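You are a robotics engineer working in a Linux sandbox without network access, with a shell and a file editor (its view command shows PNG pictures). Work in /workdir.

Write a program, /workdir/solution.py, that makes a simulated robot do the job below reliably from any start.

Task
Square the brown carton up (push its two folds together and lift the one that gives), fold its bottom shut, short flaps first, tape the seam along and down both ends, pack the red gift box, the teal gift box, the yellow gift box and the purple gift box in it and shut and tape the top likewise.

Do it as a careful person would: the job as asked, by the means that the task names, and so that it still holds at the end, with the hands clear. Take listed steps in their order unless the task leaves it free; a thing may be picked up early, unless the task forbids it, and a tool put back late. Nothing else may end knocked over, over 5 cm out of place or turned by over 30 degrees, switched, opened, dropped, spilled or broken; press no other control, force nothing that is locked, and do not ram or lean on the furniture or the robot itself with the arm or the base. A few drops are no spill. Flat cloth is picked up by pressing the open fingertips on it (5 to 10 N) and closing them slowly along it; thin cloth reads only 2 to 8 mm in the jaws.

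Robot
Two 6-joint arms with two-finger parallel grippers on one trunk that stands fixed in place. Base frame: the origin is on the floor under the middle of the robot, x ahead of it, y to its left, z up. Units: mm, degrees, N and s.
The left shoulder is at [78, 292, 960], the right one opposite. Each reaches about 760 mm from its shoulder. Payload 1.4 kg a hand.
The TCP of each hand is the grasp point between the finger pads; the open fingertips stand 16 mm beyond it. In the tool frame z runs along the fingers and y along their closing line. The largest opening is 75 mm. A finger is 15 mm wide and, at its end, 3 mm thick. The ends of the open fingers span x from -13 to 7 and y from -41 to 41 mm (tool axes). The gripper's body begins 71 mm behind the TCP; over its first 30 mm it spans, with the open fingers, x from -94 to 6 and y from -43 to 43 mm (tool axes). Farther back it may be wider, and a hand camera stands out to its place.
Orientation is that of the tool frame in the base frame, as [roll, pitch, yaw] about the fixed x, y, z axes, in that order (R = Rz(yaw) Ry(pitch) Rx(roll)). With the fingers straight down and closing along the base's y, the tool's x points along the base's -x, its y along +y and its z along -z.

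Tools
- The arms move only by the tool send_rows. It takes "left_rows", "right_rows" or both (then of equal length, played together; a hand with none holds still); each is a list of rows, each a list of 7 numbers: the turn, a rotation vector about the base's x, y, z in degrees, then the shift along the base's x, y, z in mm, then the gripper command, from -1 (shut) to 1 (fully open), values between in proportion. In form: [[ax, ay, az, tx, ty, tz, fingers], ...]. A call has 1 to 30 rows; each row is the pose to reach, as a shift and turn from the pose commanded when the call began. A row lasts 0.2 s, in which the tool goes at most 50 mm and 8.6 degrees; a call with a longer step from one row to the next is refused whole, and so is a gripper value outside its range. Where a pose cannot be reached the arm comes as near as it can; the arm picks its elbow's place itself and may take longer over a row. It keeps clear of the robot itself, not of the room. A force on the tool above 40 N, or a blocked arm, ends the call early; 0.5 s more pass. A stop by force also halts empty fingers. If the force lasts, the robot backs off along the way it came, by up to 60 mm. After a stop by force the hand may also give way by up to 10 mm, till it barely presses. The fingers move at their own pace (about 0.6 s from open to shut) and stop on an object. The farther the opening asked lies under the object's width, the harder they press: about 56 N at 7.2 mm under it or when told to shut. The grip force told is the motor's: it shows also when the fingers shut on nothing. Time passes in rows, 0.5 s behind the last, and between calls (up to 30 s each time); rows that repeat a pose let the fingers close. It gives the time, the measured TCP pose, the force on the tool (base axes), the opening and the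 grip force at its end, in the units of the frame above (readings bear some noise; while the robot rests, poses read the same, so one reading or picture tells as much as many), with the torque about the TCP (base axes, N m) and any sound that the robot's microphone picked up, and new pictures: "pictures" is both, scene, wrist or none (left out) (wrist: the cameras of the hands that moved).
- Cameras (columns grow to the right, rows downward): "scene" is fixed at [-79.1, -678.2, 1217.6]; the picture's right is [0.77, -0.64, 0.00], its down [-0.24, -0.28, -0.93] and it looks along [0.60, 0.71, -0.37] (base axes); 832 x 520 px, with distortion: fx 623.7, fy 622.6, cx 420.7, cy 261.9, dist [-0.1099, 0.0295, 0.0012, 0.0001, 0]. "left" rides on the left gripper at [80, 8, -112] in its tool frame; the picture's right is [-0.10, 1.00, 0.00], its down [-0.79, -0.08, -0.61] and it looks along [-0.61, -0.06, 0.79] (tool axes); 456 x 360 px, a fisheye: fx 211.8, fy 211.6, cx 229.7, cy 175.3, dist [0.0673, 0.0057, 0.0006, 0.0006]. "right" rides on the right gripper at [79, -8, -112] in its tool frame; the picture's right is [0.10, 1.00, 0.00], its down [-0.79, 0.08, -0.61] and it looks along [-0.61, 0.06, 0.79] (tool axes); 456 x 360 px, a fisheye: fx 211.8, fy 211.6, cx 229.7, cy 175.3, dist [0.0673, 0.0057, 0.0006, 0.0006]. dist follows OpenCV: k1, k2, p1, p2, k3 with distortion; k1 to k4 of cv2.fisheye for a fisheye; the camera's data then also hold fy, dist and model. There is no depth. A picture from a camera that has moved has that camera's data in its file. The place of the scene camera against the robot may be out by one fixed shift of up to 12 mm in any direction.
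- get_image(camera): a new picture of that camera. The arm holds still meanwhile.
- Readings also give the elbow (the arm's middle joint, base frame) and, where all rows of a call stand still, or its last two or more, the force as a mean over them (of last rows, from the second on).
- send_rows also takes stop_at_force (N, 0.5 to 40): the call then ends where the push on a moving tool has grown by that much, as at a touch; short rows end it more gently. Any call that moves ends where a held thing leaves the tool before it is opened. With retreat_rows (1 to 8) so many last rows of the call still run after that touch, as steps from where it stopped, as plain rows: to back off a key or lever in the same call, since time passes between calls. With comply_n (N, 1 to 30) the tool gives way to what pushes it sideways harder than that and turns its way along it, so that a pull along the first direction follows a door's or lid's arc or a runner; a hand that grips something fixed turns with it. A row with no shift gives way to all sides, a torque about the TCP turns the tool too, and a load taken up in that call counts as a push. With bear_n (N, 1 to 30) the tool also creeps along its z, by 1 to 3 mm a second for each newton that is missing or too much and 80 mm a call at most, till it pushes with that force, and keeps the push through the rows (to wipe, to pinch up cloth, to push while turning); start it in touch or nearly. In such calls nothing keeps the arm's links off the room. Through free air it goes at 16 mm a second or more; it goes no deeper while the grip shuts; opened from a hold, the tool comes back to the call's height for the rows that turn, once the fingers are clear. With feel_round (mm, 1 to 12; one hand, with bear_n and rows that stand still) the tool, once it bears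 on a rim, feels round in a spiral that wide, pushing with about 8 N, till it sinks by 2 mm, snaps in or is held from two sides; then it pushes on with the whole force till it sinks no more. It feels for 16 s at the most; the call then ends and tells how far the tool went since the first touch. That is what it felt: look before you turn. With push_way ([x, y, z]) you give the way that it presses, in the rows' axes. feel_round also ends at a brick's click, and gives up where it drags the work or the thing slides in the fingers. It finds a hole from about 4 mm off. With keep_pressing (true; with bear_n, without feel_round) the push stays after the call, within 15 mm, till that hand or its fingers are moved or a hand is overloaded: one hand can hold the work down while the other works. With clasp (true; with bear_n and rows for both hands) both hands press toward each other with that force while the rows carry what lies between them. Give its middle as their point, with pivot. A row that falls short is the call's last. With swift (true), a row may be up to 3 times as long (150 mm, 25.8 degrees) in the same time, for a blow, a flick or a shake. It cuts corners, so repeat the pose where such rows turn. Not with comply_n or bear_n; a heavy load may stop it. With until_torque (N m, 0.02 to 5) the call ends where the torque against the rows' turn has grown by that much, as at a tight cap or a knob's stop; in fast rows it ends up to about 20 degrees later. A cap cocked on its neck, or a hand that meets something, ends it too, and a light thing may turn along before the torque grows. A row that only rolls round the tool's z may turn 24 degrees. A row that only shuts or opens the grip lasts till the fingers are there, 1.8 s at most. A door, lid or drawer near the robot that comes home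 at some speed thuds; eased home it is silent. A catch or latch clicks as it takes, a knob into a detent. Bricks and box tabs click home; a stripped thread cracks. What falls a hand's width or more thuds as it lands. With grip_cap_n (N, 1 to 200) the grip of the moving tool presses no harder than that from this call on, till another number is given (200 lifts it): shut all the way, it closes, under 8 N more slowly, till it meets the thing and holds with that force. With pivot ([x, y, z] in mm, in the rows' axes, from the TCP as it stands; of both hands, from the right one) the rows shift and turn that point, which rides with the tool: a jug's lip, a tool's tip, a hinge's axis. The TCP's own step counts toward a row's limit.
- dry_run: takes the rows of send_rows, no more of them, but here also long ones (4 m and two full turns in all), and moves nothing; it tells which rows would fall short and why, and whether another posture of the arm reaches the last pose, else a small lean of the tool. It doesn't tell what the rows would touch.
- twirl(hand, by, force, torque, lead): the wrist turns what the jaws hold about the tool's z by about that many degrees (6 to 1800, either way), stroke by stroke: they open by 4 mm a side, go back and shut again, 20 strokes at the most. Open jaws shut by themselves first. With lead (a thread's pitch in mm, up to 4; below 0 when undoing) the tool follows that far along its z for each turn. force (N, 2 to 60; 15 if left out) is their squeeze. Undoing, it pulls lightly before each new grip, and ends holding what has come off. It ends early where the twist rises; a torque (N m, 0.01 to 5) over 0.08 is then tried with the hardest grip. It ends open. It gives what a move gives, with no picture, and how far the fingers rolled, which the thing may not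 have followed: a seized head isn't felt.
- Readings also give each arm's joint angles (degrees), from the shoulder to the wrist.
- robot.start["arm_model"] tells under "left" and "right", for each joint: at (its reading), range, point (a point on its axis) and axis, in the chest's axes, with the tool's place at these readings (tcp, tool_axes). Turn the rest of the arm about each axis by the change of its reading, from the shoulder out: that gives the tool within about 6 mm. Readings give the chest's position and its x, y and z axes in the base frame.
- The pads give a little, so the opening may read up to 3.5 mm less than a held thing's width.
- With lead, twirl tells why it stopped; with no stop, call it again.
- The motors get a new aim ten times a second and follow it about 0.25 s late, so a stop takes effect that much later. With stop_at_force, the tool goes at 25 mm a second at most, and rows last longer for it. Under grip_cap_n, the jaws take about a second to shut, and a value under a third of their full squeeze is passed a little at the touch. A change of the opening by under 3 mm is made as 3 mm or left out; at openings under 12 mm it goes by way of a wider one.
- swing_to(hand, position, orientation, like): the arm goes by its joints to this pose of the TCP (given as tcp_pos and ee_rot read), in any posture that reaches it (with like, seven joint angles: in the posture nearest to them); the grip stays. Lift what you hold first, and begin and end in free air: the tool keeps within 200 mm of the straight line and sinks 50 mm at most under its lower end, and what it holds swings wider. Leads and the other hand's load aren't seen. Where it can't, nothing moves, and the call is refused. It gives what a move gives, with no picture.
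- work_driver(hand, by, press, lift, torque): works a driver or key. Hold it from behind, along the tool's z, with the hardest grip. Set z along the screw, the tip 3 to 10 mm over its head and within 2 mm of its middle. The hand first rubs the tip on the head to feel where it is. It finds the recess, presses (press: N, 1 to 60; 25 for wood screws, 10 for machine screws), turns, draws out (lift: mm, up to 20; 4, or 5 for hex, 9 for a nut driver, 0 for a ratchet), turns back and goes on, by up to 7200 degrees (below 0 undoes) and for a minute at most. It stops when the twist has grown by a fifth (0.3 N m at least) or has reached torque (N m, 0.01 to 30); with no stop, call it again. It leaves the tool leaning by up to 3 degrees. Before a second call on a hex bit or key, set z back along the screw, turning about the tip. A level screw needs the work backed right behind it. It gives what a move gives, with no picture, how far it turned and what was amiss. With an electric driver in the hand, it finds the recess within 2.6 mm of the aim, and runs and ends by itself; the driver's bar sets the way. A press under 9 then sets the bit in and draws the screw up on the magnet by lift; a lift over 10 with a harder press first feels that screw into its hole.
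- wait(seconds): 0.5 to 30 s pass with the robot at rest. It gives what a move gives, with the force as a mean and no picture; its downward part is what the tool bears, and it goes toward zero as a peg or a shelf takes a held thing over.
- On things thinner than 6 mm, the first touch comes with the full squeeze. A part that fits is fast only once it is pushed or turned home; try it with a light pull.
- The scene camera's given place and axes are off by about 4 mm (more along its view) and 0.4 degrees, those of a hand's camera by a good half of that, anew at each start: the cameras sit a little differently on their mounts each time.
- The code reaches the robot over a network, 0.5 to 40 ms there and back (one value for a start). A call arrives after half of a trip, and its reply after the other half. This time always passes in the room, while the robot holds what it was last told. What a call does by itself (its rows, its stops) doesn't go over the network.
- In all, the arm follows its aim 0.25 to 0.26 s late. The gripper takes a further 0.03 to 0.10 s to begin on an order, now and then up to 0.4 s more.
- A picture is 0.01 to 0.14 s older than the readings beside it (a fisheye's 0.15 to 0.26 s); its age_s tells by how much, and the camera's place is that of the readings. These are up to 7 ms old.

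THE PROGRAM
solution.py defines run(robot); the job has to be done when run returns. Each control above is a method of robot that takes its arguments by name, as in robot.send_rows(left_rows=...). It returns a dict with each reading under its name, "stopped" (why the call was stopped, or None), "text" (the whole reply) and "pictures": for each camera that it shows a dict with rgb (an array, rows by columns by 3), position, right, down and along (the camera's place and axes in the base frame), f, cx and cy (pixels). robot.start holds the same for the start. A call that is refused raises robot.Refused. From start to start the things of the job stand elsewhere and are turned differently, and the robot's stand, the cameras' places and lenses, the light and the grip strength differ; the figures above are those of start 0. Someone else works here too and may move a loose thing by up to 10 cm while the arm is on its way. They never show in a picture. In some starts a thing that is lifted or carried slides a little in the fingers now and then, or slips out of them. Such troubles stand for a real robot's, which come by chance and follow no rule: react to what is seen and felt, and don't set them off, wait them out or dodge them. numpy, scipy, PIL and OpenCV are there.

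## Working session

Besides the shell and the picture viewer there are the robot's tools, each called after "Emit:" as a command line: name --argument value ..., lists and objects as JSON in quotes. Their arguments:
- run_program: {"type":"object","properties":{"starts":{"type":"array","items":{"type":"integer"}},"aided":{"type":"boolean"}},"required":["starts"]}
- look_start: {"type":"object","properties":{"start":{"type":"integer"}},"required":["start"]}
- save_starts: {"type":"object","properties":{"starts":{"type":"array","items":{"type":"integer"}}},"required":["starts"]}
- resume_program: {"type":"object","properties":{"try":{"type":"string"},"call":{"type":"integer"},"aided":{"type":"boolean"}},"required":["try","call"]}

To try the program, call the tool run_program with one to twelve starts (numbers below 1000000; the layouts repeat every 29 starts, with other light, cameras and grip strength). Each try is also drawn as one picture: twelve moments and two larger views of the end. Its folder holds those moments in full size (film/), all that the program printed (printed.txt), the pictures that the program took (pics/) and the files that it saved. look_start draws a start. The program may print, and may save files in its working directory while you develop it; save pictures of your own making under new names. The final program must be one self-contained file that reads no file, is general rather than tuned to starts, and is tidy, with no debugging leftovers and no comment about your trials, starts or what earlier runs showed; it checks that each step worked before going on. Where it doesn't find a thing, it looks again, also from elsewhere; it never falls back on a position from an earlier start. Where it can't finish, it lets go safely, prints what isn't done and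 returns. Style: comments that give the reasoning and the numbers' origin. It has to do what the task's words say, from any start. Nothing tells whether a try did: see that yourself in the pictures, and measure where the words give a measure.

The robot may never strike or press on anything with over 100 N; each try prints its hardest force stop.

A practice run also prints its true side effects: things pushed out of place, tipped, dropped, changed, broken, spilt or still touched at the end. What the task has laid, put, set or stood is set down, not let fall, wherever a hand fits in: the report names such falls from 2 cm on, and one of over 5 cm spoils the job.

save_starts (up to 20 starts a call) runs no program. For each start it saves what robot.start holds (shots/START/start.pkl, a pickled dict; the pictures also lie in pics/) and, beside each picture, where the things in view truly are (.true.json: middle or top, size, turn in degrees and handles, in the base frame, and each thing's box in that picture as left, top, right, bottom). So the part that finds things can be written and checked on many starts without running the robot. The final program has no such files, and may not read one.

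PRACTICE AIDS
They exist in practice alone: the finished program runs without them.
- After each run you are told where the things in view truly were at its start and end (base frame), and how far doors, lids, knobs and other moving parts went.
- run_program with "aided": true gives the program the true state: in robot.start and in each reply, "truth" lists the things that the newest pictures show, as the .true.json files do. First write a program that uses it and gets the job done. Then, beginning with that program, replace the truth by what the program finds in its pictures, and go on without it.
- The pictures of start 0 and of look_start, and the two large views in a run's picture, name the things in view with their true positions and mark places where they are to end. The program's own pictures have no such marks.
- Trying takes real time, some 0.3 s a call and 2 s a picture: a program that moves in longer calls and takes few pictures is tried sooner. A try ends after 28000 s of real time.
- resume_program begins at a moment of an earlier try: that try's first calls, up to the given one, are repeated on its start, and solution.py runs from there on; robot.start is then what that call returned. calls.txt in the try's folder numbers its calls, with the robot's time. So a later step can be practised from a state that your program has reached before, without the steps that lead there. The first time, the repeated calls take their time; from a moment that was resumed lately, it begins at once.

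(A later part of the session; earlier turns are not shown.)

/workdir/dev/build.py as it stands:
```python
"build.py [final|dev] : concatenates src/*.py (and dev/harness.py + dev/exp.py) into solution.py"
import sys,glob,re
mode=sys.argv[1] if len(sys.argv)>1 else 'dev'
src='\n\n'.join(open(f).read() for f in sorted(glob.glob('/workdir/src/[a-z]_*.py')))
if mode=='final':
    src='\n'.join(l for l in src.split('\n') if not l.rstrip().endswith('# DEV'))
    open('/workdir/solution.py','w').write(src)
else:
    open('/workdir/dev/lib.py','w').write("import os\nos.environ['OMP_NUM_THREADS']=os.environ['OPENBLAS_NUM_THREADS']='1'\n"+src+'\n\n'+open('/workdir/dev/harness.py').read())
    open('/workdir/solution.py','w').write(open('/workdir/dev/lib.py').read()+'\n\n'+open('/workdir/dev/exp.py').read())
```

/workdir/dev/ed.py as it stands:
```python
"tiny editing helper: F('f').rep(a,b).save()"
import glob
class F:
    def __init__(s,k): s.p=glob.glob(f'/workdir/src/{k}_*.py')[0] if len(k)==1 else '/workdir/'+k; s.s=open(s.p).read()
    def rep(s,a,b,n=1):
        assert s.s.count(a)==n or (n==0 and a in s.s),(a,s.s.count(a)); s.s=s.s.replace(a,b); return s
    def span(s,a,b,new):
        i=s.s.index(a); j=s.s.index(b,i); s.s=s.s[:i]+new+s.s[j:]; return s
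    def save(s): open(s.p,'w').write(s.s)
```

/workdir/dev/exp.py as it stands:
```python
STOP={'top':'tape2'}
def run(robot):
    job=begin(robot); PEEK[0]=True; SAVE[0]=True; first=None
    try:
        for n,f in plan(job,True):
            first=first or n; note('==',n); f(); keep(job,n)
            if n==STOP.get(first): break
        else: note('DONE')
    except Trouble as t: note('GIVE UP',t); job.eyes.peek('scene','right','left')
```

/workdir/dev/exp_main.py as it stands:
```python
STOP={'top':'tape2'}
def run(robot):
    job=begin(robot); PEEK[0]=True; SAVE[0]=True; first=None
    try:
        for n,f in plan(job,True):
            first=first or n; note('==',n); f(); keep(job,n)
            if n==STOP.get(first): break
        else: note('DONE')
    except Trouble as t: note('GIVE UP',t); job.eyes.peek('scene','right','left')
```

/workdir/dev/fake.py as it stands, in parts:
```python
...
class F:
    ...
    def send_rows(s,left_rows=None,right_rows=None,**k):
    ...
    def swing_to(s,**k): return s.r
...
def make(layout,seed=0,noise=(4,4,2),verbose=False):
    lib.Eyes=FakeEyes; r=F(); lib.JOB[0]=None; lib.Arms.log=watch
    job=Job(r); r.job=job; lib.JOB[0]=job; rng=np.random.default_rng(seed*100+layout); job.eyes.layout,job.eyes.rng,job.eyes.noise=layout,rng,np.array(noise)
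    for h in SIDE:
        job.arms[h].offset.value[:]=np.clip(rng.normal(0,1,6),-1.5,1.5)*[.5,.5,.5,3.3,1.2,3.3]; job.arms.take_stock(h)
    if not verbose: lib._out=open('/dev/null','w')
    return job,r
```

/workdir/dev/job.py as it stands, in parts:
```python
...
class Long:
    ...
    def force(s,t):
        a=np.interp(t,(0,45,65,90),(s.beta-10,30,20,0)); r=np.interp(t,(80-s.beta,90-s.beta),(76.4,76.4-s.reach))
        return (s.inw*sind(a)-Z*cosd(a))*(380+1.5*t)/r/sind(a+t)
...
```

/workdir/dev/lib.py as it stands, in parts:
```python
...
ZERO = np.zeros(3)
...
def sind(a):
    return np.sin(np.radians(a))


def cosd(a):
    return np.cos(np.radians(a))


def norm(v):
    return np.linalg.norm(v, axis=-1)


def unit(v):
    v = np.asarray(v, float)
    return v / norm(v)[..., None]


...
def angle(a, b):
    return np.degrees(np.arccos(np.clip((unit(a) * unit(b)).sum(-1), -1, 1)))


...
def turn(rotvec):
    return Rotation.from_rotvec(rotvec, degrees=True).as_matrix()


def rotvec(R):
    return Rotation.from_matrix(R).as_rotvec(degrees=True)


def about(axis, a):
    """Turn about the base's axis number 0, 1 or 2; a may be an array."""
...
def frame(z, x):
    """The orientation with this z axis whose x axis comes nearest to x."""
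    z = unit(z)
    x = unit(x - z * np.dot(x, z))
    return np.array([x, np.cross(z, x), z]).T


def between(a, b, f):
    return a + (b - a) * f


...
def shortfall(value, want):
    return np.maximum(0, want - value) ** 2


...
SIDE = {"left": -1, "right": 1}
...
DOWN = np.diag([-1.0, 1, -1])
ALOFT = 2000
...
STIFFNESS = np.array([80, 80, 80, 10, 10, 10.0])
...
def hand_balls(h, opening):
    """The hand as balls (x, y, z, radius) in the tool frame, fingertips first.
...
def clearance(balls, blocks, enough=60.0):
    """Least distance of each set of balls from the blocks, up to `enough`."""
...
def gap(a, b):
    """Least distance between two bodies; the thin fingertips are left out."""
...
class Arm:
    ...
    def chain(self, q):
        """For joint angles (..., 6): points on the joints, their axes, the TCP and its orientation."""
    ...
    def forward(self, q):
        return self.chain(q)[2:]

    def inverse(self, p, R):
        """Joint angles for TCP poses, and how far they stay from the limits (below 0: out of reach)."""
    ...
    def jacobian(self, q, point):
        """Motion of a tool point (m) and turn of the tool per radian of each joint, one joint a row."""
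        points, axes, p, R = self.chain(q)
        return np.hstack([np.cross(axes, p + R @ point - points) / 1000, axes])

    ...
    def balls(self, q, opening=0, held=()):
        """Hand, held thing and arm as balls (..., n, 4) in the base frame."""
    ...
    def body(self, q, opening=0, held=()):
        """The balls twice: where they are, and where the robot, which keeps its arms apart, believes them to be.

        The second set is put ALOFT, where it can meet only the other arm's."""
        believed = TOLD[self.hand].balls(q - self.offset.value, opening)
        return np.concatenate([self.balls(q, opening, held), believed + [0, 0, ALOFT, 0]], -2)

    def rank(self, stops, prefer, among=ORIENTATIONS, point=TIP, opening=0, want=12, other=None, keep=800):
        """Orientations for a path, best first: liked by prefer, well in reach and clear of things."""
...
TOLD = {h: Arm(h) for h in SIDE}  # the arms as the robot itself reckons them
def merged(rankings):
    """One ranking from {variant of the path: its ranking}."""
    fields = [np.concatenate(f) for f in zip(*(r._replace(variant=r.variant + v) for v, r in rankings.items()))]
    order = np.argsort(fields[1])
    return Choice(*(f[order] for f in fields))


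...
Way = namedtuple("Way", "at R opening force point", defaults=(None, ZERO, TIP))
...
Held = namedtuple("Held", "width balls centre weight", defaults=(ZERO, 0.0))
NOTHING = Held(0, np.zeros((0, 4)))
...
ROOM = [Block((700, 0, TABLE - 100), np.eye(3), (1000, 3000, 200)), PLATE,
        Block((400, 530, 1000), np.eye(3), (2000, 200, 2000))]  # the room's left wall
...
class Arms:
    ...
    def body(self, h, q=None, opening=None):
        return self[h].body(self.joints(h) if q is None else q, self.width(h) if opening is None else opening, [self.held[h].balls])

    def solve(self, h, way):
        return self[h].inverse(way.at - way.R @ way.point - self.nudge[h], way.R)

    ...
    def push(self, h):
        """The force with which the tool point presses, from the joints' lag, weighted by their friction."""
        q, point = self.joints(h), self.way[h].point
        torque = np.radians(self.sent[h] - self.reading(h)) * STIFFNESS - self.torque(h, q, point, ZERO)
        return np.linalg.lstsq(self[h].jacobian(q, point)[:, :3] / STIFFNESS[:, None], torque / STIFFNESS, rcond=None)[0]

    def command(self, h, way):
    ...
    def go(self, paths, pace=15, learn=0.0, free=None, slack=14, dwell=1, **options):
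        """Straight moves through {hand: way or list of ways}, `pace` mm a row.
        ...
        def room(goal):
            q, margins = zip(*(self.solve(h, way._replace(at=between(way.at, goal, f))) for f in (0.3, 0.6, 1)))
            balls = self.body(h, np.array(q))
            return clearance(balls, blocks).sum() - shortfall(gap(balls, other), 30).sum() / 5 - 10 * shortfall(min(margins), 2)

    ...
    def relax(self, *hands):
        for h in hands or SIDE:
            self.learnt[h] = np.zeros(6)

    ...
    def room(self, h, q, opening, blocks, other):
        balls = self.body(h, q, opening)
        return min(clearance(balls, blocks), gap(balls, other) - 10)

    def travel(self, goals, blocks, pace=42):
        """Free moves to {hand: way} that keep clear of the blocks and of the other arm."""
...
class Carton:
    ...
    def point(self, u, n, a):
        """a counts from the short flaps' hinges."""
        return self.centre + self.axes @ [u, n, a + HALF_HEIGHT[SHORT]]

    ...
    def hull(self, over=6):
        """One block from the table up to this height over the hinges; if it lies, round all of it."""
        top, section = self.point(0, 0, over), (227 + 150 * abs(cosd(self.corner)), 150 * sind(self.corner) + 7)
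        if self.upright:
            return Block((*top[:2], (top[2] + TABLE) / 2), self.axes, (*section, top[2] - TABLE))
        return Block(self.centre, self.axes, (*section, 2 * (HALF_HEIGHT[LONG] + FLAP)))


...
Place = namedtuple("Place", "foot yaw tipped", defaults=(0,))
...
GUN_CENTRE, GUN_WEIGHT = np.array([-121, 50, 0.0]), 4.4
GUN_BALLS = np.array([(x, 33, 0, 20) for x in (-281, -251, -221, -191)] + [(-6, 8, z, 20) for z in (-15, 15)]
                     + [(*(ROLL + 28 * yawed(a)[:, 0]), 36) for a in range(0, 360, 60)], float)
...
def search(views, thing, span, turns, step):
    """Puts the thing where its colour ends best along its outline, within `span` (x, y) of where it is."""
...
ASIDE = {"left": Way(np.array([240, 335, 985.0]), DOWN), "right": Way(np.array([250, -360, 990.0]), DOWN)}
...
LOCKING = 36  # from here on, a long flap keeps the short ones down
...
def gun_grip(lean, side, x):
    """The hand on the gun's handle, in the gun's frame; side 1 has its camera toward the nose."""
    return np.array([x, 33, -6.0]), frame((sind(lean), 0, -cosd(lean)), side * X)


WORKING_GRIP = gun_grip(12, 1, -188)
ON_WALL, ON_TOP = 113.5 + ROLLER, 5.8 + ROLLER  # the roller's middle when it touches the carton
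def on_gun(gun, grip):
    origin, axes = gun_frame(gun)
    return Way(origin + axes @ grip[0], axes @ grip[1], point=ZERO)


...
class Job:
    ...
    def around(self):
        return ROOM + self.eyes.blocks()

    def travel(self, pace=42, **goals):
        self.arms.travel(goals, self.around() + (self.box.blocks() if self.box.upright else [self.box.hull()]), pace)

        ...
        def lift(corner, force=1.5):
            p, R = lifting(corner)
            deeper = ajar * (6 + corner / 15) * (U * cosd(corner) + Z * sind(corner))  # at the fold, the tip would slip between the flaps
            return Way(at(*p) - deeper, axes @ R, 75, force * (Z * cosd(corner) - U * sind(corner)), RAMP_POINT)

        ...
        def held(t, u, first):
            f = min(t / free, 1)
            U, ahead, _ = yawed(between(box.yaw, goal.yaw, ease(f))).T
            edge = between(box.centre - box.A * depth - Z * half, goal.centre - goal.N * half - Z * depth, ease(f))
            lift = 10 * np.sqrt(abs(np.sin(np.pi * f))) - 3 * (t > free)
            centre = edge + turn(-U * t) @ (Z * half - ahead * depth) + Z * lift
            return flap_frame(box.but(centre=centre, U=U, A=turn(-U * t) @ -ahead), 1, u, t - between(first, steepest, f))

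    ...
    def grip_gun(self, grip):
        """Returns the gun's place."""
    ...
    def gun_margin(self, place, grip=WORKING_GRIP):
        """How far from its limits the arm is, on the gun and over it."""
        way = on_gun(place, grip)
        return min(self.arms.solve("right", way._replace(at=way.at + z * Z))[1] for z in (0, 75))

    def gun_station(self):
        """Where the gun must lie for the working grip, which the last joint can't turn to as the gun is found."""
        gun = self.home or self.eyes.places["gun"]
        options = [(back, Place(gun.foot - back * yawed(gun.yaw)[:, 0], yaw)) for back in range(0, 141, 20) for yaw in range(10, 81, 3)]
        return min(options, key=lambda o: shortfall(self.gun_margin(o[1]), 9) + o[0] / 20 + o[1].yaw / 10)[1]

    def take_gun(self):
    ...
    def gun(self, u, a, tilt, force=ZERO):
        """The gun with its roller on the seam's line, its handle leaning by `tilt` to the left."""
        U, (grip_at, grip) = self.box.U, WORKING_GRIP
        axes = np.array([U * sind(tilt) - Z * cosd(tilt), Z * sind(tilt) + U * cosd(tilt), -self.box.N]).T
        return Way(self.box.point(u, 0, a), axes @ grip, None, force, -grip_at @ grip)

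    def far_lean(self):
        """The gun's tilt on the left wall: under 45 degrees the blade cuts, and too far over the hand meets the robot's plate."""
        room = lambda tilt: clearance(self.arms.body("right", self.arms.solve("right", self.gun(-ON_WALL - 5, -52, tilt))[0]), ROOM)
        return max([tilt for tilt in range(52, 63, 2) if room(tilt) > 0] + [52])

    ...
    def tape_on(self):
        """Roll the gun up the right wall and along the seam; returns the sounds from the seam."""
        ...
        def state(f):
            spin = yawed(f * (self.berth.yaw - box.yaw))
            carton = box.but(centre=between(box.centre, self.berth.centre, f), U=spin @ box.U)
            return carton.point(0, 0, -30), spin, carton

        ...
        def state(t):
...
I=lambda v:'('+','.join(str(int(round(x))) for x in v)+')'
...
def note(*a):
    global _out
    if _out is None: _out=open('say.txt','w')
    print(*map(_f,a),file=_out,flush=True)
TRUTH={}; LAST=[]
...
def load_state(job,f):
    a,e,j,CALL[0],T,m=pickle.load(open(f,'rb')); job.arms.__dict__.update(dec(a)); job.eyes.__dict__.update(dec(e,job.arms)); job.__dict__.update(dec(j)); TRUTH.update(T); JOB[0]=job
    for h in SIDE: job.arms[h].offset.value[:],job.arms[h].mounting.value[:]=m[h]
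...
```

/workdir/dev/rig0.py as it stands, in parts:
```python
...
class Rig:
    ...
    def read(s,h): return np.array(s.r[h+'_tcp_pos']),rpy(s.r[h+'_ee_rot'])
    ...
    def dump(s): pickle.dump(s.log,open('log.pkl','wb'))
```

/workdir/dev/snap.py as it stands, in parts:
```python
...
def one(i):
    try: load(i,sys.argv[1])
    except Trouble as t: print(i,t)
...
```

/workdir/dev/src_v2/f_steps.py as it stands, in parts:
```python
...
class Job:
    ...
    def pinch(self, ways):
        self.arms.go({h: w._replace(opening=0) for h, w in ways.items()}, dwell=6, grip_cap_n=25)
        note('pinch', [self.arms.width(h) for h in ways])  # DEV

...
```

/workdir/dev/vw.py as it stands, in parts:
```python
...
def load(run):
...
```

```bash
cd /workdir/dev; python3 build.py; cat > t30.py <<'E'
from fake import *
job,r=make(4,verbose=True)
load_state(job,'/workdir/runs/097_start178/state.pkl')
E=job.eyes; A=job.arms
g=E.places['gun']; print(g, job.home, job.gun_margin(g), job.gun_station())
print({k:(v.get('centre'),v.get('yaw'),v.get('tilt')) for k,v in TRUTH.items() if 'gun' in k or 'tape b' in k})
for grip in [WORKING_GRIP]+[gun_grip(l,-1,-226) for l in range(0,33,8)]:
    w=on_gun(g,grip); out=[]
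    for z in (0,75):
        q,m=A.solve('right',w._replace(at=w.at+z*Z)); b=A.body('right',q,52); c=[clearance(b,[x]) for x in job.around()]
        out+=[I(q),round(float(m)),round(float(min(c))),np.argmin(c)]
    print(*out)
E
python3 t30.py
```

```text
Place(foot=array([ 534.3, -520.8,  748. ]), yaw=np.float64(47.00374794410034), tipped=np.float64(0.0)) Place(foot=array([ 671.2, -518.2,  748. ]), yaw=np.float64(-3.593196478646035), tipped=np.float64(0.0)) -5.88937825261727 Place(foot=array([ 531.5, -509.4,  748. ]), yaw=34, tipped=0)
{'red tape gun': ([516.0, -553.0, 777.0], 47.0, 0), 'tape board': ([636.0, -531.0, 744.0], -94.0, 0)}
(-42,83,21,76,78,91) 1 6 4 (-42,79,14,88,78,91) -6 33 10
(-33,85,14,82,90,-80) -6 6 10 (-33,77,14,90,90,-80) -10 30 10
(-36,85,14,81,82,-82) -6 10 10 (-36,77,14,89,82,-82) -8 31 10
(-38,85,14,81,74,-85) -6 13 10 (-38,77,14,89,74,-85) -7 31 10
(-41,83,18,79,66,-87) -2 13 4 (-41,77,14,89,66,-87) -6 32 10
(-43,86,14,82,58,-90) -6 13 10 (-43,77,14,90,58,-90) -6 33 10
```

```bash
cd /workdir/dev; cat > t31.py <<'E'
from fake import *
import glob,re
def states(run,s):
    "kept states by tag"
    txt=open(f'/workdir/runs/{run}_start{s}/say.txt').read(); out=[]
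    for m in re.finditer(r'=== KEPT (\w+) at call (\d+)',txt): out.append((m.group(1),int(m.group(2))))
    return out
IDX={}
for f in sorted(glob.glob('/workdir/dev/st/*'),key=os.path.getmtime)[-260:]:
    a,e,j,c,T,m=pickle.load(open(f,'rb')); IDX.setdefault((c,tuple(np.round(m['left'][0],1))),f)
def state_at(job,run,s,call):
    m=pickle.load(open(f'/workdir/runs/{run}_start{s}/state.pkl','rb'))[5]; load_state(job,IDX[call,tuple(np.round(m['left'][0],1))])
if __name__=='__main__':
  job,r=make(4,verbose=True)
  for s in (176,178,179,181,182,183,184,187,188,190,193,194):
    P=re.findall(r'^press (\S+) (\S+) (\S+) \[\[(.*?)\] \[(.*?)\]\]',open(f'/workdir/runs/097_start{s}/say.txt').read(),re.M)
    for (tag,c),p in zip([k for k in states('097',s) if k[0] in('long2','toplong')],P):
        state_at(job,'097',s,c); A=job.arms; A.relax(); A.nudge=dict.fromkeys(SIDE,ZERO); b=job.box; U=b.U
        g,G=WORKING_GRIP; A.held['right']=Held(22,np.c_[(GUN_BALLS[:,:3]-g)@G,GUN_BALLS[:,3]],(GUN_CENTRE-g)@G,GUN_WEIGHT)
        R=b.axes@frame(np.array(p[4].split(),float),np.array(p[3].split(),float)); w=Way(b.point(float(p[2]),58,6),R,0,-15*Z); lean=job.far_lean()
        W=[job.gun(5,ON_TOP,12,-U-7*Z),job.gun(-35,ON_TOP,26,-U-7*Z),job.gun(-65,ON_TOP,40,-U-7*Z),job.gun(-90,ON_TOP,lean-4,-U-7*Z),job.gun(-ON_WALL-10,-10,lean,-Z),job.gun(-ON_WALL,-14,lean,6*U-Z),job.gun(-ON_WALL,-50,lean,6*U-Z),job.gun(-ON_WALL-8,-50,24,3*U)]
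        ql=A.solve('left',w)[0]; cl=A.command('left',w); out=[]
        for x in W:
            qr=A.solve('right',x)[0]; cr=A.command('right',x); T=lambda h,q,o:TOLD[h].balls(q,o)
            out.append(I([gap(A['left'].balls(ql,0),A['right'].balls(qr,22)),gap(T('left',ql-A['left'].offset.value,0),T('right',qr-A['right'].offset.value,22)),gap(T('left',cl,0),T('right',cr,22))]))
        print(s,tag,p[1],I(b.centre[:2]),round(b.yaw),lean,*out)
E
python3 t31.py
```

```text
176 long2 16.0 (447,-145) -51 62 (125,124,165) (106,107,109) (83,85,83) (66,67,49) (61,62,38) (69,70,59) (93,93,85) (89,91,86)
176 toplong 14.4 (478,-153) -56 58 (139,138,170) (107,106,111) (79,80,69) (59,59,40) (55,55,26) (63,63,50) (78,79,78) (85,86,73)
178 long2 6.7 (495,-142) -53 62 (126,119,155) (91,82,107) (69,69,71) (57,58,46) (44,50,16) (52,58,43) (77,82,67) (72,75,71)
179 long2 16.1 (450,-142) -52 62 (137,131,174) (113,110,112) (88,80,85) (70,71,53) (67,68,40) (75,76,63) (90,87,88) (91,85,83)
179 toplong 16.9 (484,-159) -56 58 (139,133,174) (108,104,108) (79,70,74) (64,65,46) (63,64,28) (71,71,55) (78,74,83) (85,76,69)
181 long2 16.2 (448,-156) -51 62 (138,152,176) (115,120,127) (90,99,83) (70,68,54) (64,64,48) (72,71,62) (92,91,86) (92,105,94)
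181 toplong 20.0 (479,-166) -56 58 (124,135,174) (94,111,119) (78,81,66) (61,57,39) (56,52,27) (64,60,49) (88,84,76) (84,92,75)
182 long2 17.6 (453,-145) -51 62 (137,141,180) (113,116,120) (88,88,87) (68,71,54) (65,66,42) (73,74,63) (90,88,90) (91,92,92)
182 toplong 15.8 (482,-157) -56 58 (139,143,180) (107,110,115) (79,79,73) (62,64,45) (60,62,29) (68,70,55) (78,76,83) (85,83,78)
183 long2 14.4 (449,-145) -52 62 (138,151,178) (112,119,125) (86,95,79) (64,61,45) (59,55,36) (68,62,54) (87,85,80) (90,97,91)
183 toplong 10.0 (474,-162) -57 58 (114,125,159) (92,99,107) (75,70,54) (49,44,24) (43,36,13) (51,44,36) (76,70,63) (82,80,64)
184 long2 12.7 (452,-154) -52 62 (117,125,164) (89,102,109) (75,85,83) (66,64,47) (59,58,35) (68,66,56) (90,90,82) (82,90,86)
184 toplong 13.3 (481,-166) -57 58 (124,132,170) (93,106,115) (75,81,66) (53,51,34) (44,44,15) (53,53,41) (77,76,67) (80,89,72)
187 long2 16.0 (444,-162) -52 62 (124,134,168) (94,113,120) (85,93,77) (69,60,43) (62,54,39) (71,61,52) (94,81,76) (91,97,89)
187 toplong 18.1 (477,-203) -56 58 (152,163,196) (127,132,140) (92,91,80) (74,56,40) (60,51,30) (67,57,50) (91,82,72) (89,96,88)
188 long2 16.6 (439,-146) -51 62 (137,140,172) (113,113,118) (88,92,80) (71,66,50) (68,63,44) (76,70,62) (90,93,88) (91,94,91)
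188 toplong 17.8 (485,-160) -55 58 (132,133,174) (110,110,117) (85,79,64) (59,51,35) (54,46,20) (63,54,43) (86,79,70) (90,89,70)
190 long2 15.6 (452,-139) -51 62 (125,131,173) (105,113,116) (82,89,82) (65,66,49) (60,61,39) (68,69,60) (92,94,86) (89,94,91)
190 toplong 13.7 (482,-159) -55 58 (139,147,181) (108,115,120) (81,88,74) (61,63,45) (58,60,30) (66,68,56) (80,84,82) (86,93,80)
193 long2 16.4 (449,-144) -52 62 (138,136,176) (112,113,116) (88,86,84) (65,67,49) (62,63,37) (70,71,59) (90,86,86) (91,86,88)
193 toplong 10.1 (480,-158) -56 58 (114,113,153) (92,87,98) (76,74,63) (50,53,32) (45,46,16) (53,54,41) (79,80,69) (84,81,67)
194 long2 22.0 (447,-144) -50 62 (125,137,169) (106,111,116) (83,92,81) (69,66,51) (65,62,43) (73,70,60) (97,93,87) (89,95,91)
194 toplong 16.9 (480,-164) -56 58 (124,135,174) (94,110,117) (77,82,67) (60,57,38) (55,51,24) (63,60,48) (87,85,75) (84,90,75)
```

```bash
cd /workdir/dev; cat > t32.py <<'E'
from t31 import *
job,r=make(4,verbose=True)
def who(a,b):
    d=norm(a[:,None,:3]-b[None,:,:3])-a[:,None,3]-b[None,:,3]; i,j=np.unravel_index(d.argmin(),d.shape); return f'{d[i,j]:.0f}@{i-len(a)},{j-len(b)}'
for s in (178,183,184,193):
    P=re.findall(r'^press (\S+) (\S+) (\S+) \[\[(.*?)\] \[(.*?)\]\]',open(f'/workdir/runs/097_start{s}/say.txt').read(),re.M)
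    for (tag,c),p in zip([k for k in states('097',s) if k[0] in('long2','toplong')],P):
        state_at(job,'097',s,c); A=job.arms; A.relax(); A.nudge=dict.fromkeys(SIDE,ZERO); b=job.box; U=b.U
        g,G=WORKING_GRIP; A.held['right']=Held(22,np.c_[(GUN_BALLS[:,:3]-g)@G,GUN_BALLS[:,3]],(GUN_CENTRE-g)@G,GUN_WEIGHT)
        R=b.axes@frame(np.array(p[4].split(),float),np.array(p[3].split(),float)); lean=job.far_lean(); T=lambda h,q,o:TOLD[h].balls(q,o); out=[]
        for F_,x in ((15,job.gun(-ON_WALL-10,-10,lean,-Z)),(8,job.gun(-ON_WALL-10,-10,lean,-Z)),(0,job.gun(-ON_WALL-10,-10,lean,-Z)),(15,job.gun(-ON_WALL-4,-10,lean,-Z)),(15,job.gun(-ON_WALL-10,-10,52,-Z)),(15,job.gun(-ON_WALL-10,-10,lean)),(15,job.gun(-105,ON_TOP,lean,-U-5*Z))):
            out.append(who(T('left',A.command('left',Way(b.point(-78,58,6),R,0,-F_*Z)),0),T('right',A.command('right',x),22)))
        print(s,tag,*out)
E
python3 t32.py; sed -n 246,254p ../runs/097_start178/calls.txt | cut -c1-200
```

```text
178 long2 16@-4,-47 22@-4,-47 35@-4,-35 19@-4,-47 16@-4,-46 13@-4,-47 26@-4,-47
183 long2 36@-4,-47 40@-4,-47 46@-4,-47 38@-4,-47 32@-4,-46 35@-4,-47 36@-4,-47
183 toplong 13@-3,-47 18@-3,-47 26@-3,-47 15@-4,-47 9@-3,-46 12@-4,-47 13@-4,-47
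184 long2 35@-4,-47 40@-4,-47 48@-4,-47 37@-4,-47 31@-4,-47 34@-4,-47 35@-4,-47
184 toplong 15@-4,-47 20@-4,-47 31@-3,-47 16@-4,-47 11@-4,-47 12@-4,-47 17@-4,-47
193 long2 37@-4,-47 42@-4,-47 51@-4,-47 39@-4,-47 32@-4,-47 35@-4,-47 36@-4,-47
193 toplong 16@-4,-47 22@-3,-47 33@-3,-47 18@-4,-47 10@-4,-47 13@-4,-47 16@-4,-47
246 489.8 s send_rows
247 489.8 s get_image
248 492.6 s send_rows
249 495.5 s send_rows
250 498.1 s send_rows
251 500.8 s send_rows
252 503.1 s send_rows
253 503.9 s swing_to
254 504.7 s swing_to
```

```bash
cd /workdir; cat runs/*/say.txt | grep -h "out of reach, app" | grep -v TROUBLE | cut -c1-330 | sed 's/.*out of reach, approached as far as the arm can//' | sort | uniq | head -40
```

```text
 row 1 (row 1: the arm would meet the other arm; short by 3.0 mm and 0.0 degrees)
 row 1 (row 1: the arm would meet the other arm; short by 5.0 mm and 0.0 degrees)
 row 1 (row 1: the arm would meet the other arm; short by 6.0 mm and 0.0 degrees)
 row 1 (row 1: the arm would meet the other arm; short by 9.0 mm and 0.0 degrees)
 row 18 (row 18: the arm would meet the other arm; short by 10.0 mm and 2.0 degrees)
 row 18 (row 18: the arm would meet the other arm; short by 11.0 mm and 2.0 degrees)
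 row 18 (row 18: the arm would meet the other arm; short by 6.0 mm and 1.0 degrees)
 row 19 (row 19: the arm would meet the other arm; short by 22.0 mm and 3.0 degrees)
 row 19 (row 19: the arm would meet the other arm; short by 25.0 mm and 4.0 degrees)
 row 19 (row 19: the arm would meet the other arm; short by 3.0 mm and 1.0 degrees)
 row 19 (row 19: the arm would meet the other arm; short by 4.0 mm and 1.0 degrees)
 row 19 (row 19: the arm would meet the other arm; short by 5.0 mm and 1.0 degrees)
 row 19 (row 19: the arm would meet the other arm; short by 6.0 mm and 1.0 degrees)
 row 20 (row 20: the arm would meet the other arm; short by 26.0 mm and 5.0 degrees)
 row 21 (row 21: the arm would meet the other arm; short by 24.0 mm and 3.0 degrees)
 row 21 (row 21: the arm would meet the other arm; short by 9.0 mm and 2.0 degrees)
 row 22 (row 22: the arm would meet the other arm; short by 18.0 mm and 3.0 degrees)
 row 24 (row 24: the arm would meet the other arm; short by 16.0 mm and 4.0 degrees)
 row 3 (row 3: the arm would meet the other arm; short by 7.0 mm and 0.0 degrees)
 row 4 (row 4: the arm would meet the other arm; short by 7.0 mm and 0.0 degrees)
 row 5 (row 5: the arm would meet the other arm; short by 10.0 mm and 3.0 degrees)
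 row 5 (row 5: the arm would meet the other arm; short by 8.0 mm and 0.0 degrees)
 row 9 (row 9: the arm would meet the other arm; short by 5.0 mm and 1.0 degrees)
```

```bash
cd /workdir/dev; grep -n "KEPT" ../runs/097_start178/say.txt | head -12 | tr '\n' ' '; cat > e1.py <<'E'
from ed import F
F('a').rep('''# A place on a planned path: where the tool point is, how the hand has turned since the path's
# start, and the blocks to keep clear of there: all of the hand, and all but its fingers.
Stop = namedtuple("Stop", "at turn blocks near opening", defaults=(np.eye(3), (), (), 0))''','''# A place on a planned path: where the tool point is, how the hand has turned since the path's
# start, the blocks to keep clear of there (all of the hand, and all but its fingers), and its push.
Stop = namedtuple("Stop", "at turn blocks near opening force", defaults=(np.eye(3), (), (), 0, ZERO))''').rep('''        return np.hstack([np.cross(axes, p + R @ point - points) / 1000, axes])
''','''        return np.concatenate([np.cross(axes, (p + R @ point)[..., None, :] - points) / 1000, axes], -1)

    def lag(self, q, point, force):
        """How far the joints have to aim ahead for a tool point to push with this force."""
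        return np.degrees(self.jacobian(q, point)[..., :3] @ force / STIFFNESS)
''').rep('''    def body(self, q, opening=0, held=()):
        """The balls twice: where they are, and where the robot, which keeps its arms apart, believes them to be.

        The second set is put ALOFT, where it can meet only the other arm's."""
        believed = TOLD[self.hand].balls(q - self.offset.value, opening)''','''    def body(self, q, opening=0, held=(), lag=0):
        """The balls twice: where they are, and where the robot, which keeps its arms apart, aims them.

        The second set is put ALOFT, where it can meet only the other arm's."""
        believed = TOLD[self.hand].balls(q - self.offset.value + lag, opening)''').rep('''self.body(q[best], s.opening or opening) for s''','''self.body(q[best], s.opening or opening, (), self.lag(q[best], point, s.force)) for s''').save()
F('b').rep('''    def solve(self, h, way):''','''    def along(self, h, ways):
        """The arm's bodies at all these ways, as one."""
        joints = [self.solve(h, way)[0] for way in ways]
        return np.concatenate([self[h].body(q, way.opening or self.opening[h], [self.held[h].balls], self[h].lag(q, way.point, way.force))
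                               for q, way in zip(joints, ways)])

    def solve(self, h, way):''').save()
F('f').rep('''        passing = np.concatenate([arms.body("right", arms.solve("right", gun(*w))[0]) for w in along + down])
        best = merged({u: arms["left"].rank([Stop(self.box.point(u, 58, a), blocks=self.around(), near=[self.box.hull()]) for a in (6, 45)],
                               lambda G: (angle(G[..., 2], -Z) - 40) ** 2 / 300, other=passing, want=22, keep=1200) for u in (-78, -40, 0)})''','''        passing = arms.along("right", [gun(*w) for w in along + down])
        stops = lambda u: [Stop(self.box.point(u, 58, a), blocks=self.around(), near=[self.box.hull()], force=-push * Z) for a, push in ((6, 13), (45, 0))]
        best = merged({u: arms["left"].rank(stops(u), lambda G: (angle(G[..., 2], -Z) - 40) ** 2 / 300, other=passing, want=22, keep=1200) for u in (-78, -40, 0)})''').save()
E
python3 e1.py; grep -n "passing" ../src/f_steps.py | cut -c1-170; cat snap.py
```

```text
63:=== KEPT survey at call 41 111:=== KEPT open at call 66 157:=== KEPT open2 at call 91 195:=== KEPT stand at call 112 234:=== KEPT square at call 136 282:=== KEPT short at call 160 319:=== KEPT long at call 180 356:=== KEPT long2 at call 200 470:=== KEPT tape at call 280 535:=== KEPT tape at call 333 556:=== KEPT tape at call 345 577:=== KEPT tape at call 357 311:            passing = np.concatenate([arms.body("right", arms.solve("right", lift(c))[0], 75) for c in np.linspace(widest / 2, widest, 4)])
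313:            R, room = arms["left"].choose(stops, unlike, want=6, other=passing)
585:        passing = np.concatenate([arms.body("left", arms.solve("left", pinch(fold))[0], opening) for fold, opening in ((0, 40), (LOCKING, 4))])
594:            return arms["right"].rank(stops, lambda G: angle(G[..., 2], -Z) ** 2 / 200, other=passing, want=18)
749:        passing = arms.along("right", [gun(*w) for w in along + down])
751:        best = merged({u: arms["left"].rank(stops(u), lambda G: (angle(G[..., 2], -Z) - 40) ** 2 / 300, other=passing, want=22, keep=1200) for u in (-78, -40, 0)})
"snap.py step layouts: pickles the offline job just before a step (dev/snap/L_step.pkl)"
from fake import *
def load(i,step,verbose=False):
    f=f'/workdir/dev/snap/{i}_{step}.pkl'; job,r=make(i,0,verbose=False)
    if os.path.exists(f):
        a,e,j,r.p,r.r=pickle.load(open(f,'rb')); job.arms.__dict__.update(dec(a)); job.eyes.__dict__.update(dec(e,job.arms)); job.__dict__.update(dec(j))
    else:
        for n,g in plan(job):
            if n==step: break
            g()
        os.makedirs('/workdir/dev/snap',exist_ok=True)
        pickle.dump((enc({k:v for k,v in job.arms.__dict__.items() if k not in('robot','model')}),enc({k:v for k,v in job.eyes.__dict__.items() if k not in('robot','arms')}),enc({k:v for k,v in job.__dict__.items() if k not in('arms','eyes')}),r.p,r.r),open(f,'wb'))
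    if verbose: lib._out=sys.stdout
    return job,r
def one(i):
    try: load(i,sys.argv[1])
    except Trouble as t: print(i,t)
if __name__=='__main__':
    from multiprocessing import Pool
    with Pool(2) as p: p.map(one,eval('['+sys.argv[2]+']') if len(sys.argv)>2 else range(29),1)
```

```bash
cd /workdir/dev; cat > e2.py <<'E'
from ed import F
F('f').rep('''np.concatenate([arms.body("right", arms.solve("right", lift(c))[0], 75) for c in np.linspace(widest / 2, widest, 4)])''','''arms.along("right", [lift(c, 0) for c in np.linspace(widest / 2, widest, 4)])''').rep('''np.concatenate([arms.body("left", arms.solve("left", pinch(fold))[0], opening) for fold, opening in ((0, 40), (LOCKING, 4))])''','''arms.along("left", [pinch(0, opening=40), pinch(LOCKING, opening=4)])''').rep('''def gun_grip(lean, side, x):
    """The hand on the gun's handle, in the gun's frame; side 1 has its camera toward the nose."""
    return np.array([x, 33, -6.0]), frame((sind(lean), 0, -cosd(lean)), side * X)


WORKING_GRIP = gun_grip(12, 1, -188)''','''def gun_grip(side, lean, roll=0):
    """The hand on the gun's handle, in the gun's frame, as near to the roll of tape as it fits. Side 1 has its camera toward the nose."""
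    return np.array([-188 if side > 0 else -226, 33, -6.0]), about(0, roll) @ frame((sind(lean), 0, -cosd(lean)), side * X)


WORKING_GRIP = gun_grip(1, 12)''').rep('''        """Slide and turn the lying gun on its board."""
        arms = self.arms
        path = lambda start: [Place(between(start.foot, goal.foot, f), between(start.yaw, goal.yaw, f)) for f in np.linspace(0, 1, 7)]
        grip = max([gun_grip(lean, -1, -226) for lean in range(0, 33, 8)],
                   key=lambda grip: min(12, *(self.gun_margin(p, grip) for p in path(self.eyes.places["gun"]))))
        arms.go({"right": [on_gun(p, grip)._replace(force=2.5 * Z) for p in path(self.grip_gun(grip))]}, pace=9)''','''        """Slide and turn the lying gun on its board. A grip that rolls it is a last resort, at the end of the arm's reach."""
        path = lambda start: [Place(between(start.foot, goal.foot, f), between(start.yaw, goal.yaw, f)) for f in np.linspace(0, 1, 7)]
        margin = lambda grip: min(self.gun_margin(place, gun_grip(*grip)) for place in path(self.eyes.places["gun"]))
        grip = gun_grip(*min(product((-1, 1), range(0, 33, 8), (0, -7, 7, -14, 14)), key=lambda g: shortfall(margin(g), 12) + 8 * abs(g[2])))
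        note('slide', grip[0], grip[1][:, 2], min(self.gun_margin(place, grip) for place in path(self.eyes.places["gun"])))  # DEV
        self.arms.go({"right": [on_gun(place, grip)._replace(force=2.5 * Z) for place in path(self.grip_gun(grip))]}, pace=9)''').rep('''            self.tied = False  # it is tried only once
''','''            self.tied = False  # it is tried only once
            self.travel(left=ASIDE["left"])
''').save()
E
python3 e2.py; python3 build.py; cat > t33.py <<'E'
from t31 import *
import io
job,r=make(4,verbose=True)
def who(a,b):
    d=norm(a[:,None,:3]-b[None,:,:3])-a[:,None,3]-b[None,:,3]; i,j=np.unravel_index(d.argmin(),d.shape); return f'{d[i,j]:.0f}'
for s in (178,183,184,193,176,188):
    for (tag,c) in [k for k in states('097',s) if k[0] in('long2','toplong')]:
        job,r=make(4); lib._out=o=io.StringIO(); state_at(job,'097',s,c); A=job.arms
        for h in SIDE:
            r.p[h]=TOLD[h].forward(A.sent[h]); r.r[h+'_tcp_pos']=list(r.p[h][0]); r.r[h+'_ee_rot']=list(Rotation.from_matrix(r.p[h][1]).as_euler('xyz',degrees=True))
        A.reply=r.r; job.eyes.rng=np.random.default_rng(0); job.eyes.noise=np.zeros(3)
        job.take_gun(); job.tape_on(); U=job.box.U; cl=A.sent['left']; g=job.gun(-ON_WALL-10,-10,job.far_lean(),-Z); cr=A.command('right',g)
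        print(s,tag,who(TOLD['left'].balls(cl,0),TOLD['right'].balls(cr,22)),who(TOLD['left'].balls(cl,0),TOLD['right'].balls(cr,22,[A.held['right'].balls])),*[l for l in o.getvalue().split('\n') if l.startswith(('press','slide'))])
job,r=make(4,verbose=True); load_state(job,'/workdir/runs/097_start178/state.pkl'); A=job.arms
for h in SIDE:
    r.p[h]=TOLD[h].forward(A.sent[h]); r.r[h+'_tcp_pos']=list(r.p[h][0]); r.r[h+'_ee_rot']=list(Rotation.from_matrix(r.p[h][1]).as_euler('xyz',degrees=True))
A.reply=r.r; job.eyes.rng=np.random.default_rng(0); job.eyes.noise=np.zeros(3); job.take_gun()
E
python3 t33.py
```

```text
178 long2 15 -1 slide [-226.   33.   -6.] [ 0.5  0.  -0.8] 17.3 press 31.5 6.4 -78.0 [[-0.63 -0.09 -0.77] [0.73 -0.43 -0.54]]
183 long2 36 -0 slide [-226.   33.   -6.] [ 0.5  0.  -0.8] 15.6 press 8.5 14.0 -78.0 [[-0.76 -0.41 -0.51] [0.65 -0.44 -0.61]]
183 toplong 24 -6 press 22.8 8.7 -78.0 [[-0.72 -0.48 -0.51] [0.69 -0.39 -0.61]]
184 long2 35 6 slide [-226.   33.   -6.] [ 0.5  0.  -0.8] 17.2 press 14.6 11.4 -78.0 [[-0.7 -0.05 -0.71] [0.65 -0.45 -0.61]]
184 toplong 14 -10 press 15.2 11.3 -78.0 [[-0.67 -0.09 -0.74] [0.68 -0.46 -0.56]]
193 long2 37 11 slide [-226.   33.   -6.] [ 0.  0. -1.] 21.3 press 6.2 15.3 -78.0 [[-0.76 -0.41 -0.51] [0.65 -0.45 -0.61]]
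193 toplong 26 9 press 15.8 11.0 -78.0 [[-0.73 -0.46 -0.51] [0.68 -0.4 -0.61]]
176 long2 38 11 slide [-226.   33.   -6.] [ 0.4  0.  -0.9] 17.4 press 8.8 13.8 -78.0 [[-0.75 -0.23 -0.62] [0.65 -0.45 -0.61]]
176 toplong 25 3 press 13.0 12.0 -78.0 [[-0.73 -0.46 -0.51] [0.68 -0.4 -0.61]]
188 long2 44 11 slide [-226.   33.   -6.] [ 0.5  0.  -0.8] 15.7 press 5.9 15.4 -78.0 [[-0.76 -0.4 -0.51] [0.65 -0.45 -0.61]]
188 toplong 21 -5 press 6.9 15.0 -78.0 [[-0.67 -0.07 -0.74] [0.67 -0.48 -0.56]]
```

```bash
cd /workdir/dev; cat > t34.py <<'E'
from t31 import *
import io
out=[]
for s,tag0 in ((178,'long2'),(183,'toplong'),(184,'toplong'),(176,'long2')):
    for (tag,c) in [k for k in states('097',s) if k[0]==tag0]:
        job,r=make(4); state_at(job,'097',s,c); A=job.arms
        for h in SIDE:
            r.p[h]=TOLD[h].forward(A.sent[h]); r.r[h+'_tcp_pos']=list(r.p[h][0]); r.r[h+'_ee_rot']=list(Rotation.from_matrix(r.p[h][1]).as_euler('xyz',degrees=True))
        A.reply=r.r; job.eyes.rng=np.random.default_rng(0); job.eyes.noise=np.zeros(3)
        job.take_gun(); job.tape_on(); U=job.box.U; L=job.far_lean()
        out.append((A.sent['left'],A.command('right',job.gun(-30,ON_TOP+20,26)),A.command('right',job.gun(-ON_WALL-10,-10,L,-Z))))
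        print(s,[I(q) for q in out[-1]],TOLD['left'].forward(out[-1][0])[0])
pickle.dump(out,open('probe.pkl','wb'))
E
python3 t34.py; cp exp.py exp_main.py; cat > exp.py <<'E'
def run(robot):
    res=[]; rng=np.random.default_rng(0)
    def swing(h,q):
        p,R=TOLD[h].forward(q); return robot.swing_to(hand=h,position=p.tolist(),like=np.insert(q,2,0).tolist(),orientation=Rotation.from_matrix(R).as_euler('xyz',degrees=True).tolist())
    for h in SIDE: swing(h,TOLD[h].inverse(ASIDE[h].at,DOWN)[0])
    robot.send_rows(left_rows=[[0,0,0,0,0,0,-1]]*4,right_rows=[[0,0,0,0,0,0,22/37.5-1]]*4,pictures='none')
    for cl,c0,c1 in pickle.load(open('/workdir/dev/probe.pkl','rb')):
        swing('left',cl); swing('right',c0); p0,R0=TOLD['right'].forward(c0)
        for k in range(14):
            p1,R1=TOLD['right'].forward(c1); R1=turn(rng.normal(0,5,3)*(k>0))@R1; p1=p1+rng.normal(0,10,3)*(k>0)
            d=unit(TOLD['left'].chain(cl)[0][2]-p1+rng.normal(0,30,3)*(k>0)); P=[p1+d*t for t in np.arange(-45,75,4.)]
            rows=[[*rotvec(R1@R0.T),*(p-p0),22/37.5-1] for p in P]; t=robot.dry_run(right_rows=[[float(x) for x in r] for r in rows])['text']; res.append((cl,P,R1,t))
        swing('right',TOLD['right'].inverse(ASIDE['right'].at,DOWN)[0])
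    pickle.dump(res,open('probe_out.pkl','wb'))
E
python3 build.py
```

```text
178 ['(26,48,74,35,51,-19)', '(31,-10,111,-7,90,-23)', '(71,14,123,-40,135,-53)'] [469.2  -3.6 847.4]
183 ['(28,56,74,28,55,4)', '(35,-18,134,-28,96,-22)', '(75,20,130,-58,141,-46)'] [453.4 -22.2 780.9]
184 ['(28,62,64,39,50,-25)', '(32,-14,131,-26,94,-27)', '(72,21,130,-55,139,-52)'] [464.4 -15.8 772.6]
176 ['(29,42,82,38,56,-7)', '(38,-21,119,-6,97,-27)', '(82,8,128,-40,146,-55)'] [417.5  -1.1 853.6]
```

Emit:
run_program --starts '[178]' --aided true

```text
start 178: the program ran to its end; ended at 20 s after 71 calls; force stops 0; side effects: none; picture: runs/098_start178/film.png
truly, at the start (base frame, mm): red gift box middle [628.0, 74.0, 786.0], turned 102.0 degrees; brown carton inside top [488.0, -131.0, 818.0], turned -92.0 degrees; teal gift box middle [612.0, 173.0, 786.0], turned 95.0 degrees; yellow gift box middle [529.0, 58.0, 786.0], turned 97.0 degrees; purple gift box middle [513.0, 157.0, 786.0], turned 104.0 degrees; brown carton left bottom flap middle [450.0, -94.0, 748.0], turned to 0.0 degrees (shut 90.0, open 0.0); brown carton front bottom flap middle [444.0, -129.0, 742.0], turned to 0.0 degrees (shut 90.0, open 0.0); brown carton back bottom flap middle [438.0, -279.0, 751.0], turned to 0.0 degrees (shut 90.0, open 0.0); brown carton left wall middle [534.0, -98.0, 748.0], turned to 2.0 degrees (shut 90.0, open 0.0); brown carton right bottom flap middle [440.0, -314.0, 744.0], turned to -0.0 degrees (shut 90.0, open 0.0); gift board middle [570.0, 115.0, 744.0], turned 99.0 degrees; brown carton back wall middle [527.0, -282.0, 751.0], turned to 178.0 degrees (shut 90.0, open 0.0); brown carton right wall middle [525.0, -318.0, 744.0],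 turned to 2.0 degrees (shut 90.0, open 0.0); brown carton left top flap middle [619.0, -101.0, 748.0], turned to 0.0 degrees (shut 90.0, open 0.0); brown carton front top flap middle [622.0, -136.0, 742.0], turned to 0.0 degrees (shut 90.0, open 0.0); brown carton back top flap middle [616.0, -286.0, 751.0], turned to 0.0 degrees (shut 90.0, open 0.0)
truly, at the end (base frame, mm): red gift box middle [628.0, 74.0, 786.0], turned 102.0 degrees; brown carton inside top [488.0, -131.0, 818.0], turned -92.0 degrees; teal gift box middle [612.0, 173.0, 786.0], turned 95.0 degrees; yellow gift box middle [537.0, 56.0, 786.0], turned 103.0 degrees; purple gift box middle [513.0, 157.0, 786.0], turned 104.0 degrees; brown carton left bottom flap middle [450.0, -94.0, 748.0], turned to 0.0 degrees (shut 90.0, open 0.0); brown carton front bottom flap middle [444.0, -129.0, 742.0], turned to 0.0 degrees (shut 90.0, open 0.0); brown carton left wall middle [534.0, -98.0, 748.0], turned to 2.0 degrees (shut 90.0, open 0.0); gift board middle [570.0, 115.0, 744.0], turned 99.0 degrees; brown carton left top flap middle [619.0, -101.0, 748.0], turned to 0.0 degrees (shut 90.0, open 0.0); brown carton back bottom flap middle [438.0, -279.0, 751.0], turned to 0.0 degrees (shut 90.0, open 0.0); brown carton right bottom flap middle [440.0, -314.0, 744.0], turned to -0.0 degrees (shut 90.0, open 0.0); brown carton back wall middle [527.0, -282.0, 751.0], turned to 178.0 degrees (shut 90.0, open 0.0); brown carton right wall middle [525.0, -318.0, 744.0], turned to 2.0 degrees (shut 90.0, open 0.0); brown carton back top flap middle [616.0, -286.0, 751.0], turned to 0.0 degrees (shut 90.0, open 0.0); brown carton right top flap middle [610.0, -321.0, 744.0], turned to -0.0 degrees (shut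 90.0, open 0.0)
truly, parts that move: brown carton left bottom flap turns from 90 (shut) to 0 (open) degrees: 0 at the start, 0 to 0 on the way, 0 at the end; brown carton front bottom flap turns from 90 (shut) to 0 (open) degrees: 0 at the start, 0 to 0 on the way, 0 at the end; brown carton back bottom flap turns from 90 (shut) to 0 (open) degrees: 0 at the start, 0 to 0 on the way, 0 at the end; brown carton left wall turns from 90 (shut) to 0 (open) degrees: 2 at the start, 2 to 2 on the way, 2 at the end; brown carton right bottom flap turns from 90 (shut) to 0 (open) degrees: -0 at the start, -0 to -0 on the way, -0 at the end; brown carton back wall turns from 90 (shut) to 0 (open) degrees: 178 at the start, 178 to 178 on the way, 178 at the end; brown carton right wall turns from 90 (shut) to 0 (open) degrees: 2 at the start, 2 to 2 on the way, 2 at the end; brown carton left top flap turns from 90 (shut) to 0 (open) degrees: 0 at the start, 0 to 0 on the way, 0 at the end
```

```bash
cd /workdir/dev; cp exp_main.py exp.py; cat > t35.py <<'E'
from fake import *
import re
res=pickle.load(open('../runs/098_start178/probe_out.pkl','rb')); print(res[0][3][:400])
for n,(cl,P,R,t) in enumerate(res):
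    m=re.search(r'row (\d+): the arm would meet',t); 
    if not m: print('-',end=' '); continue
    k=int(m.group(1))-1; a=TOLD['left'].balls(cl,0); b=TOLD['right'].balls(TOLD['right'].inverse(P[k],R)[0],22)
    d=norm(a[:,None,:3]-b[None,:,:3])-a[:,None,3]-b[None,:,3]; i,j=np.unravel_index(d.argmin(),d.shape); print(f'{k}:{d[i,j]:.0f}@{i-len(a)},{j-len(b)}',end='\n' if n%14==13 else ' ')
print(hand_balls('right',22)[[-35,-34,-23,-24,-22]])
E
python3 t35.py
```

```text
right hand would fall short: row 16, 17, 18, 19, 20, 21, 22, 23, 24, 25, 26, 27, 28, 29, 30 (row 16: the arm would meet the other arm; short by 3.0 mm and 0.0 degrees; no clear posture reaches the last pose from here; it does with the tool turned by [9.0, -14.0, 25.0] degrees about the base axes)
15:3@-4,-47 24:-2@-3,-47 14:4@-4,-47 19:-4@-4,-47 14:7@-4,-47 12:2@-4,-47 18:4@-4,-47 11:-4@-4,-35 24:-4@-4,-47 13:-2@-4,-47 9:5@-4,-47 15:7@-4,-47 14:-5@-4,-35 14:5@-4,-47
20:0@-3,-47 20:2@-3,-47 18:1@-3,-47 22:-0@-3,-47 24:-4@-3,-47 22:-3@-4,-47 24:-0@-3,-47 - 21:-4@-4,-47 17:-2@-3,-47 23:-6@-3,-47 25:2@-3,-46 27:-3@-3,-47 12:-4@-3,-47
18:-4@-3,-47 18:-2@-3,-47 21:-2@-3,-46 25:-2@-3,-47 12:-3@-3,-47 - 20:-5@-4,-47 20:-2@-3,-47 24:-4@-4,-47 22:-2@-4,-47 19:-4@-3,-47 17:-3@-4,-47 19:-4@-4,-47 16:-6@-3,-47
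27:-4@-3,-47 - - 29:-2@-3,-47 20:-1@-3,-47 22:-3@-3,-47 29:-5@-4,-47 27:-5@-3,-47 - 19:3@-3,-47 19:-3@-3,-47 - - 29:-8@-4,-67
[[-78.  -23.5 -57.   12.5]
 [-78.   23.5 -57.   12.5]
 [-84.  -34.  -78.   11. ]
 [ -6.5  23.5 -57.   12.5]
 [-84.    0.  -78.   11. ]]
```

```bash
cd /workdir/dev; cat > t36.py <<'E'
from t31 import *
for s,tag0 in ((178,'long2'),(183,'toplong'),(184,'toplong')):
    for (tag,c) in [k for k in states('097',s) if k[0]==tag0]:
        job,r=make(4); state_at(job,'097',s,c); A=job.arms; A.relax(); A.nudge=dict.fromkeys(SIDE,ZERO); b=job.box; U=b.U; gun=job.gun; A.opening['right']=22
        g,G=WORKING_GRIP; H=Held(22,np.c_[(GUN_BALLS[:,:3]-g)@G,GUN_BALLS[:,3]],(GUN_CENTRE-g)@G,GUN_WEIGHT)
        print(s,I(b.centre),b.yaw)
        for lean in (52,58,62,68,74):
            A.held['right']=H
            q,m=A.solve('right',gun(-ON_WALL-5,-52,lean)); room=clearance(A.body('right',q),ROOM)
            along=[(5,ON_TOP,12),(-35,ON_TOP,26),(-65,ON_TOP,40),(-90,ON_TOP,lean-4)]; down=[(-ON_WALL-10,0,lean),(-ON_WALL,-48,lean),(-ON_WALL-8,-48,28),(-ON_WALL-25,-45,40),(-ON_WALL-40,-30,45)]
            full=A.along('right',[gun(*w) for w in along+down]); A.held['right']=NOTHING; passing=A.along('right',[gun(*w) for w in along+down]); out=[]
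            for u,n in ((-78,58),(-95,58),(-78,45),(-60,58)):
                stops=[Stop(b.point(u,n,a),blocks=job.around(),near=[b.hull()],force=-push*Z) for a,push in ((6,13),(45,0))]
                k=A['left'].rank(stops,lambda G:(angle(G[...,2],-Z)-40)**2/300,other=passing,want=30,keep=1200)
                out.append(f'{k.room[0]+12:.0f}/{gap(k.balls[0,0],full):.0f} p{angle(k.R[0][:,2],-Z):.0f}')
            print('  ',lean,f'm{m:.0f} room{room:.0f}',*out,sep='  ')
E
python3 t36.py
```

```text
178 (495,-142,867) -52.8234398622831
    52  m46 room60  36/12 p60  40/14 p54  30/-3 p56  25/-21 p61
    58  m45 room60  32/11 p60  40/11 p56  30/-3 p56  25/-19 p61
    62  m41 room60  34/12 p60  41/7 p56  30/-6 p56  25/-19 p61
    68  m35 room40  38/2 p56  42/14 p54  31/-11 p56  31/-3 p62
    74  m28 room13  38/14 p60  42/14 p54  31/-0 p58  31/-5 p62
183 (474,-162,792) -57.144748388626084
    52  m27 room29  34/4 p54  25/8 p50  29/-7 p51  28/0 p56
    58  m23 room7  39/8 p54  42/3 p45  33/-7 p49  31/3 p56
    62  m19 room-8  40/4 p54  42/3 p45  35/-9 p51  31/-23 p53
    68  m15 room-32  40/4 p54  42/2 p45  36/-17 p51  32/-0 p56
    74  m10 room-59  40/4 p54  42/3 p45  36/-9 p51  32/-0 p56
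184 (481,-166,792) -57.24849296451787
    52  m30 room28  34/5 p56  41/4 p51  29/-5 p54  25/-25 p58
    58  m26 room7  40/-1 p56  42/4 p51  34/-3 p54  22/-24 p56
    62  m23 room-9  40/-6 p56  44/4 p51  35/-5 p54  30/3 p60
    68  m18 room-33  40/-10 p56  41/-4 p47  35/-5 p54  30/-27 p58
    74  m13 room-61  40/-15 p58  44/0 p51  35/-5 p54  30/-22 p58
```

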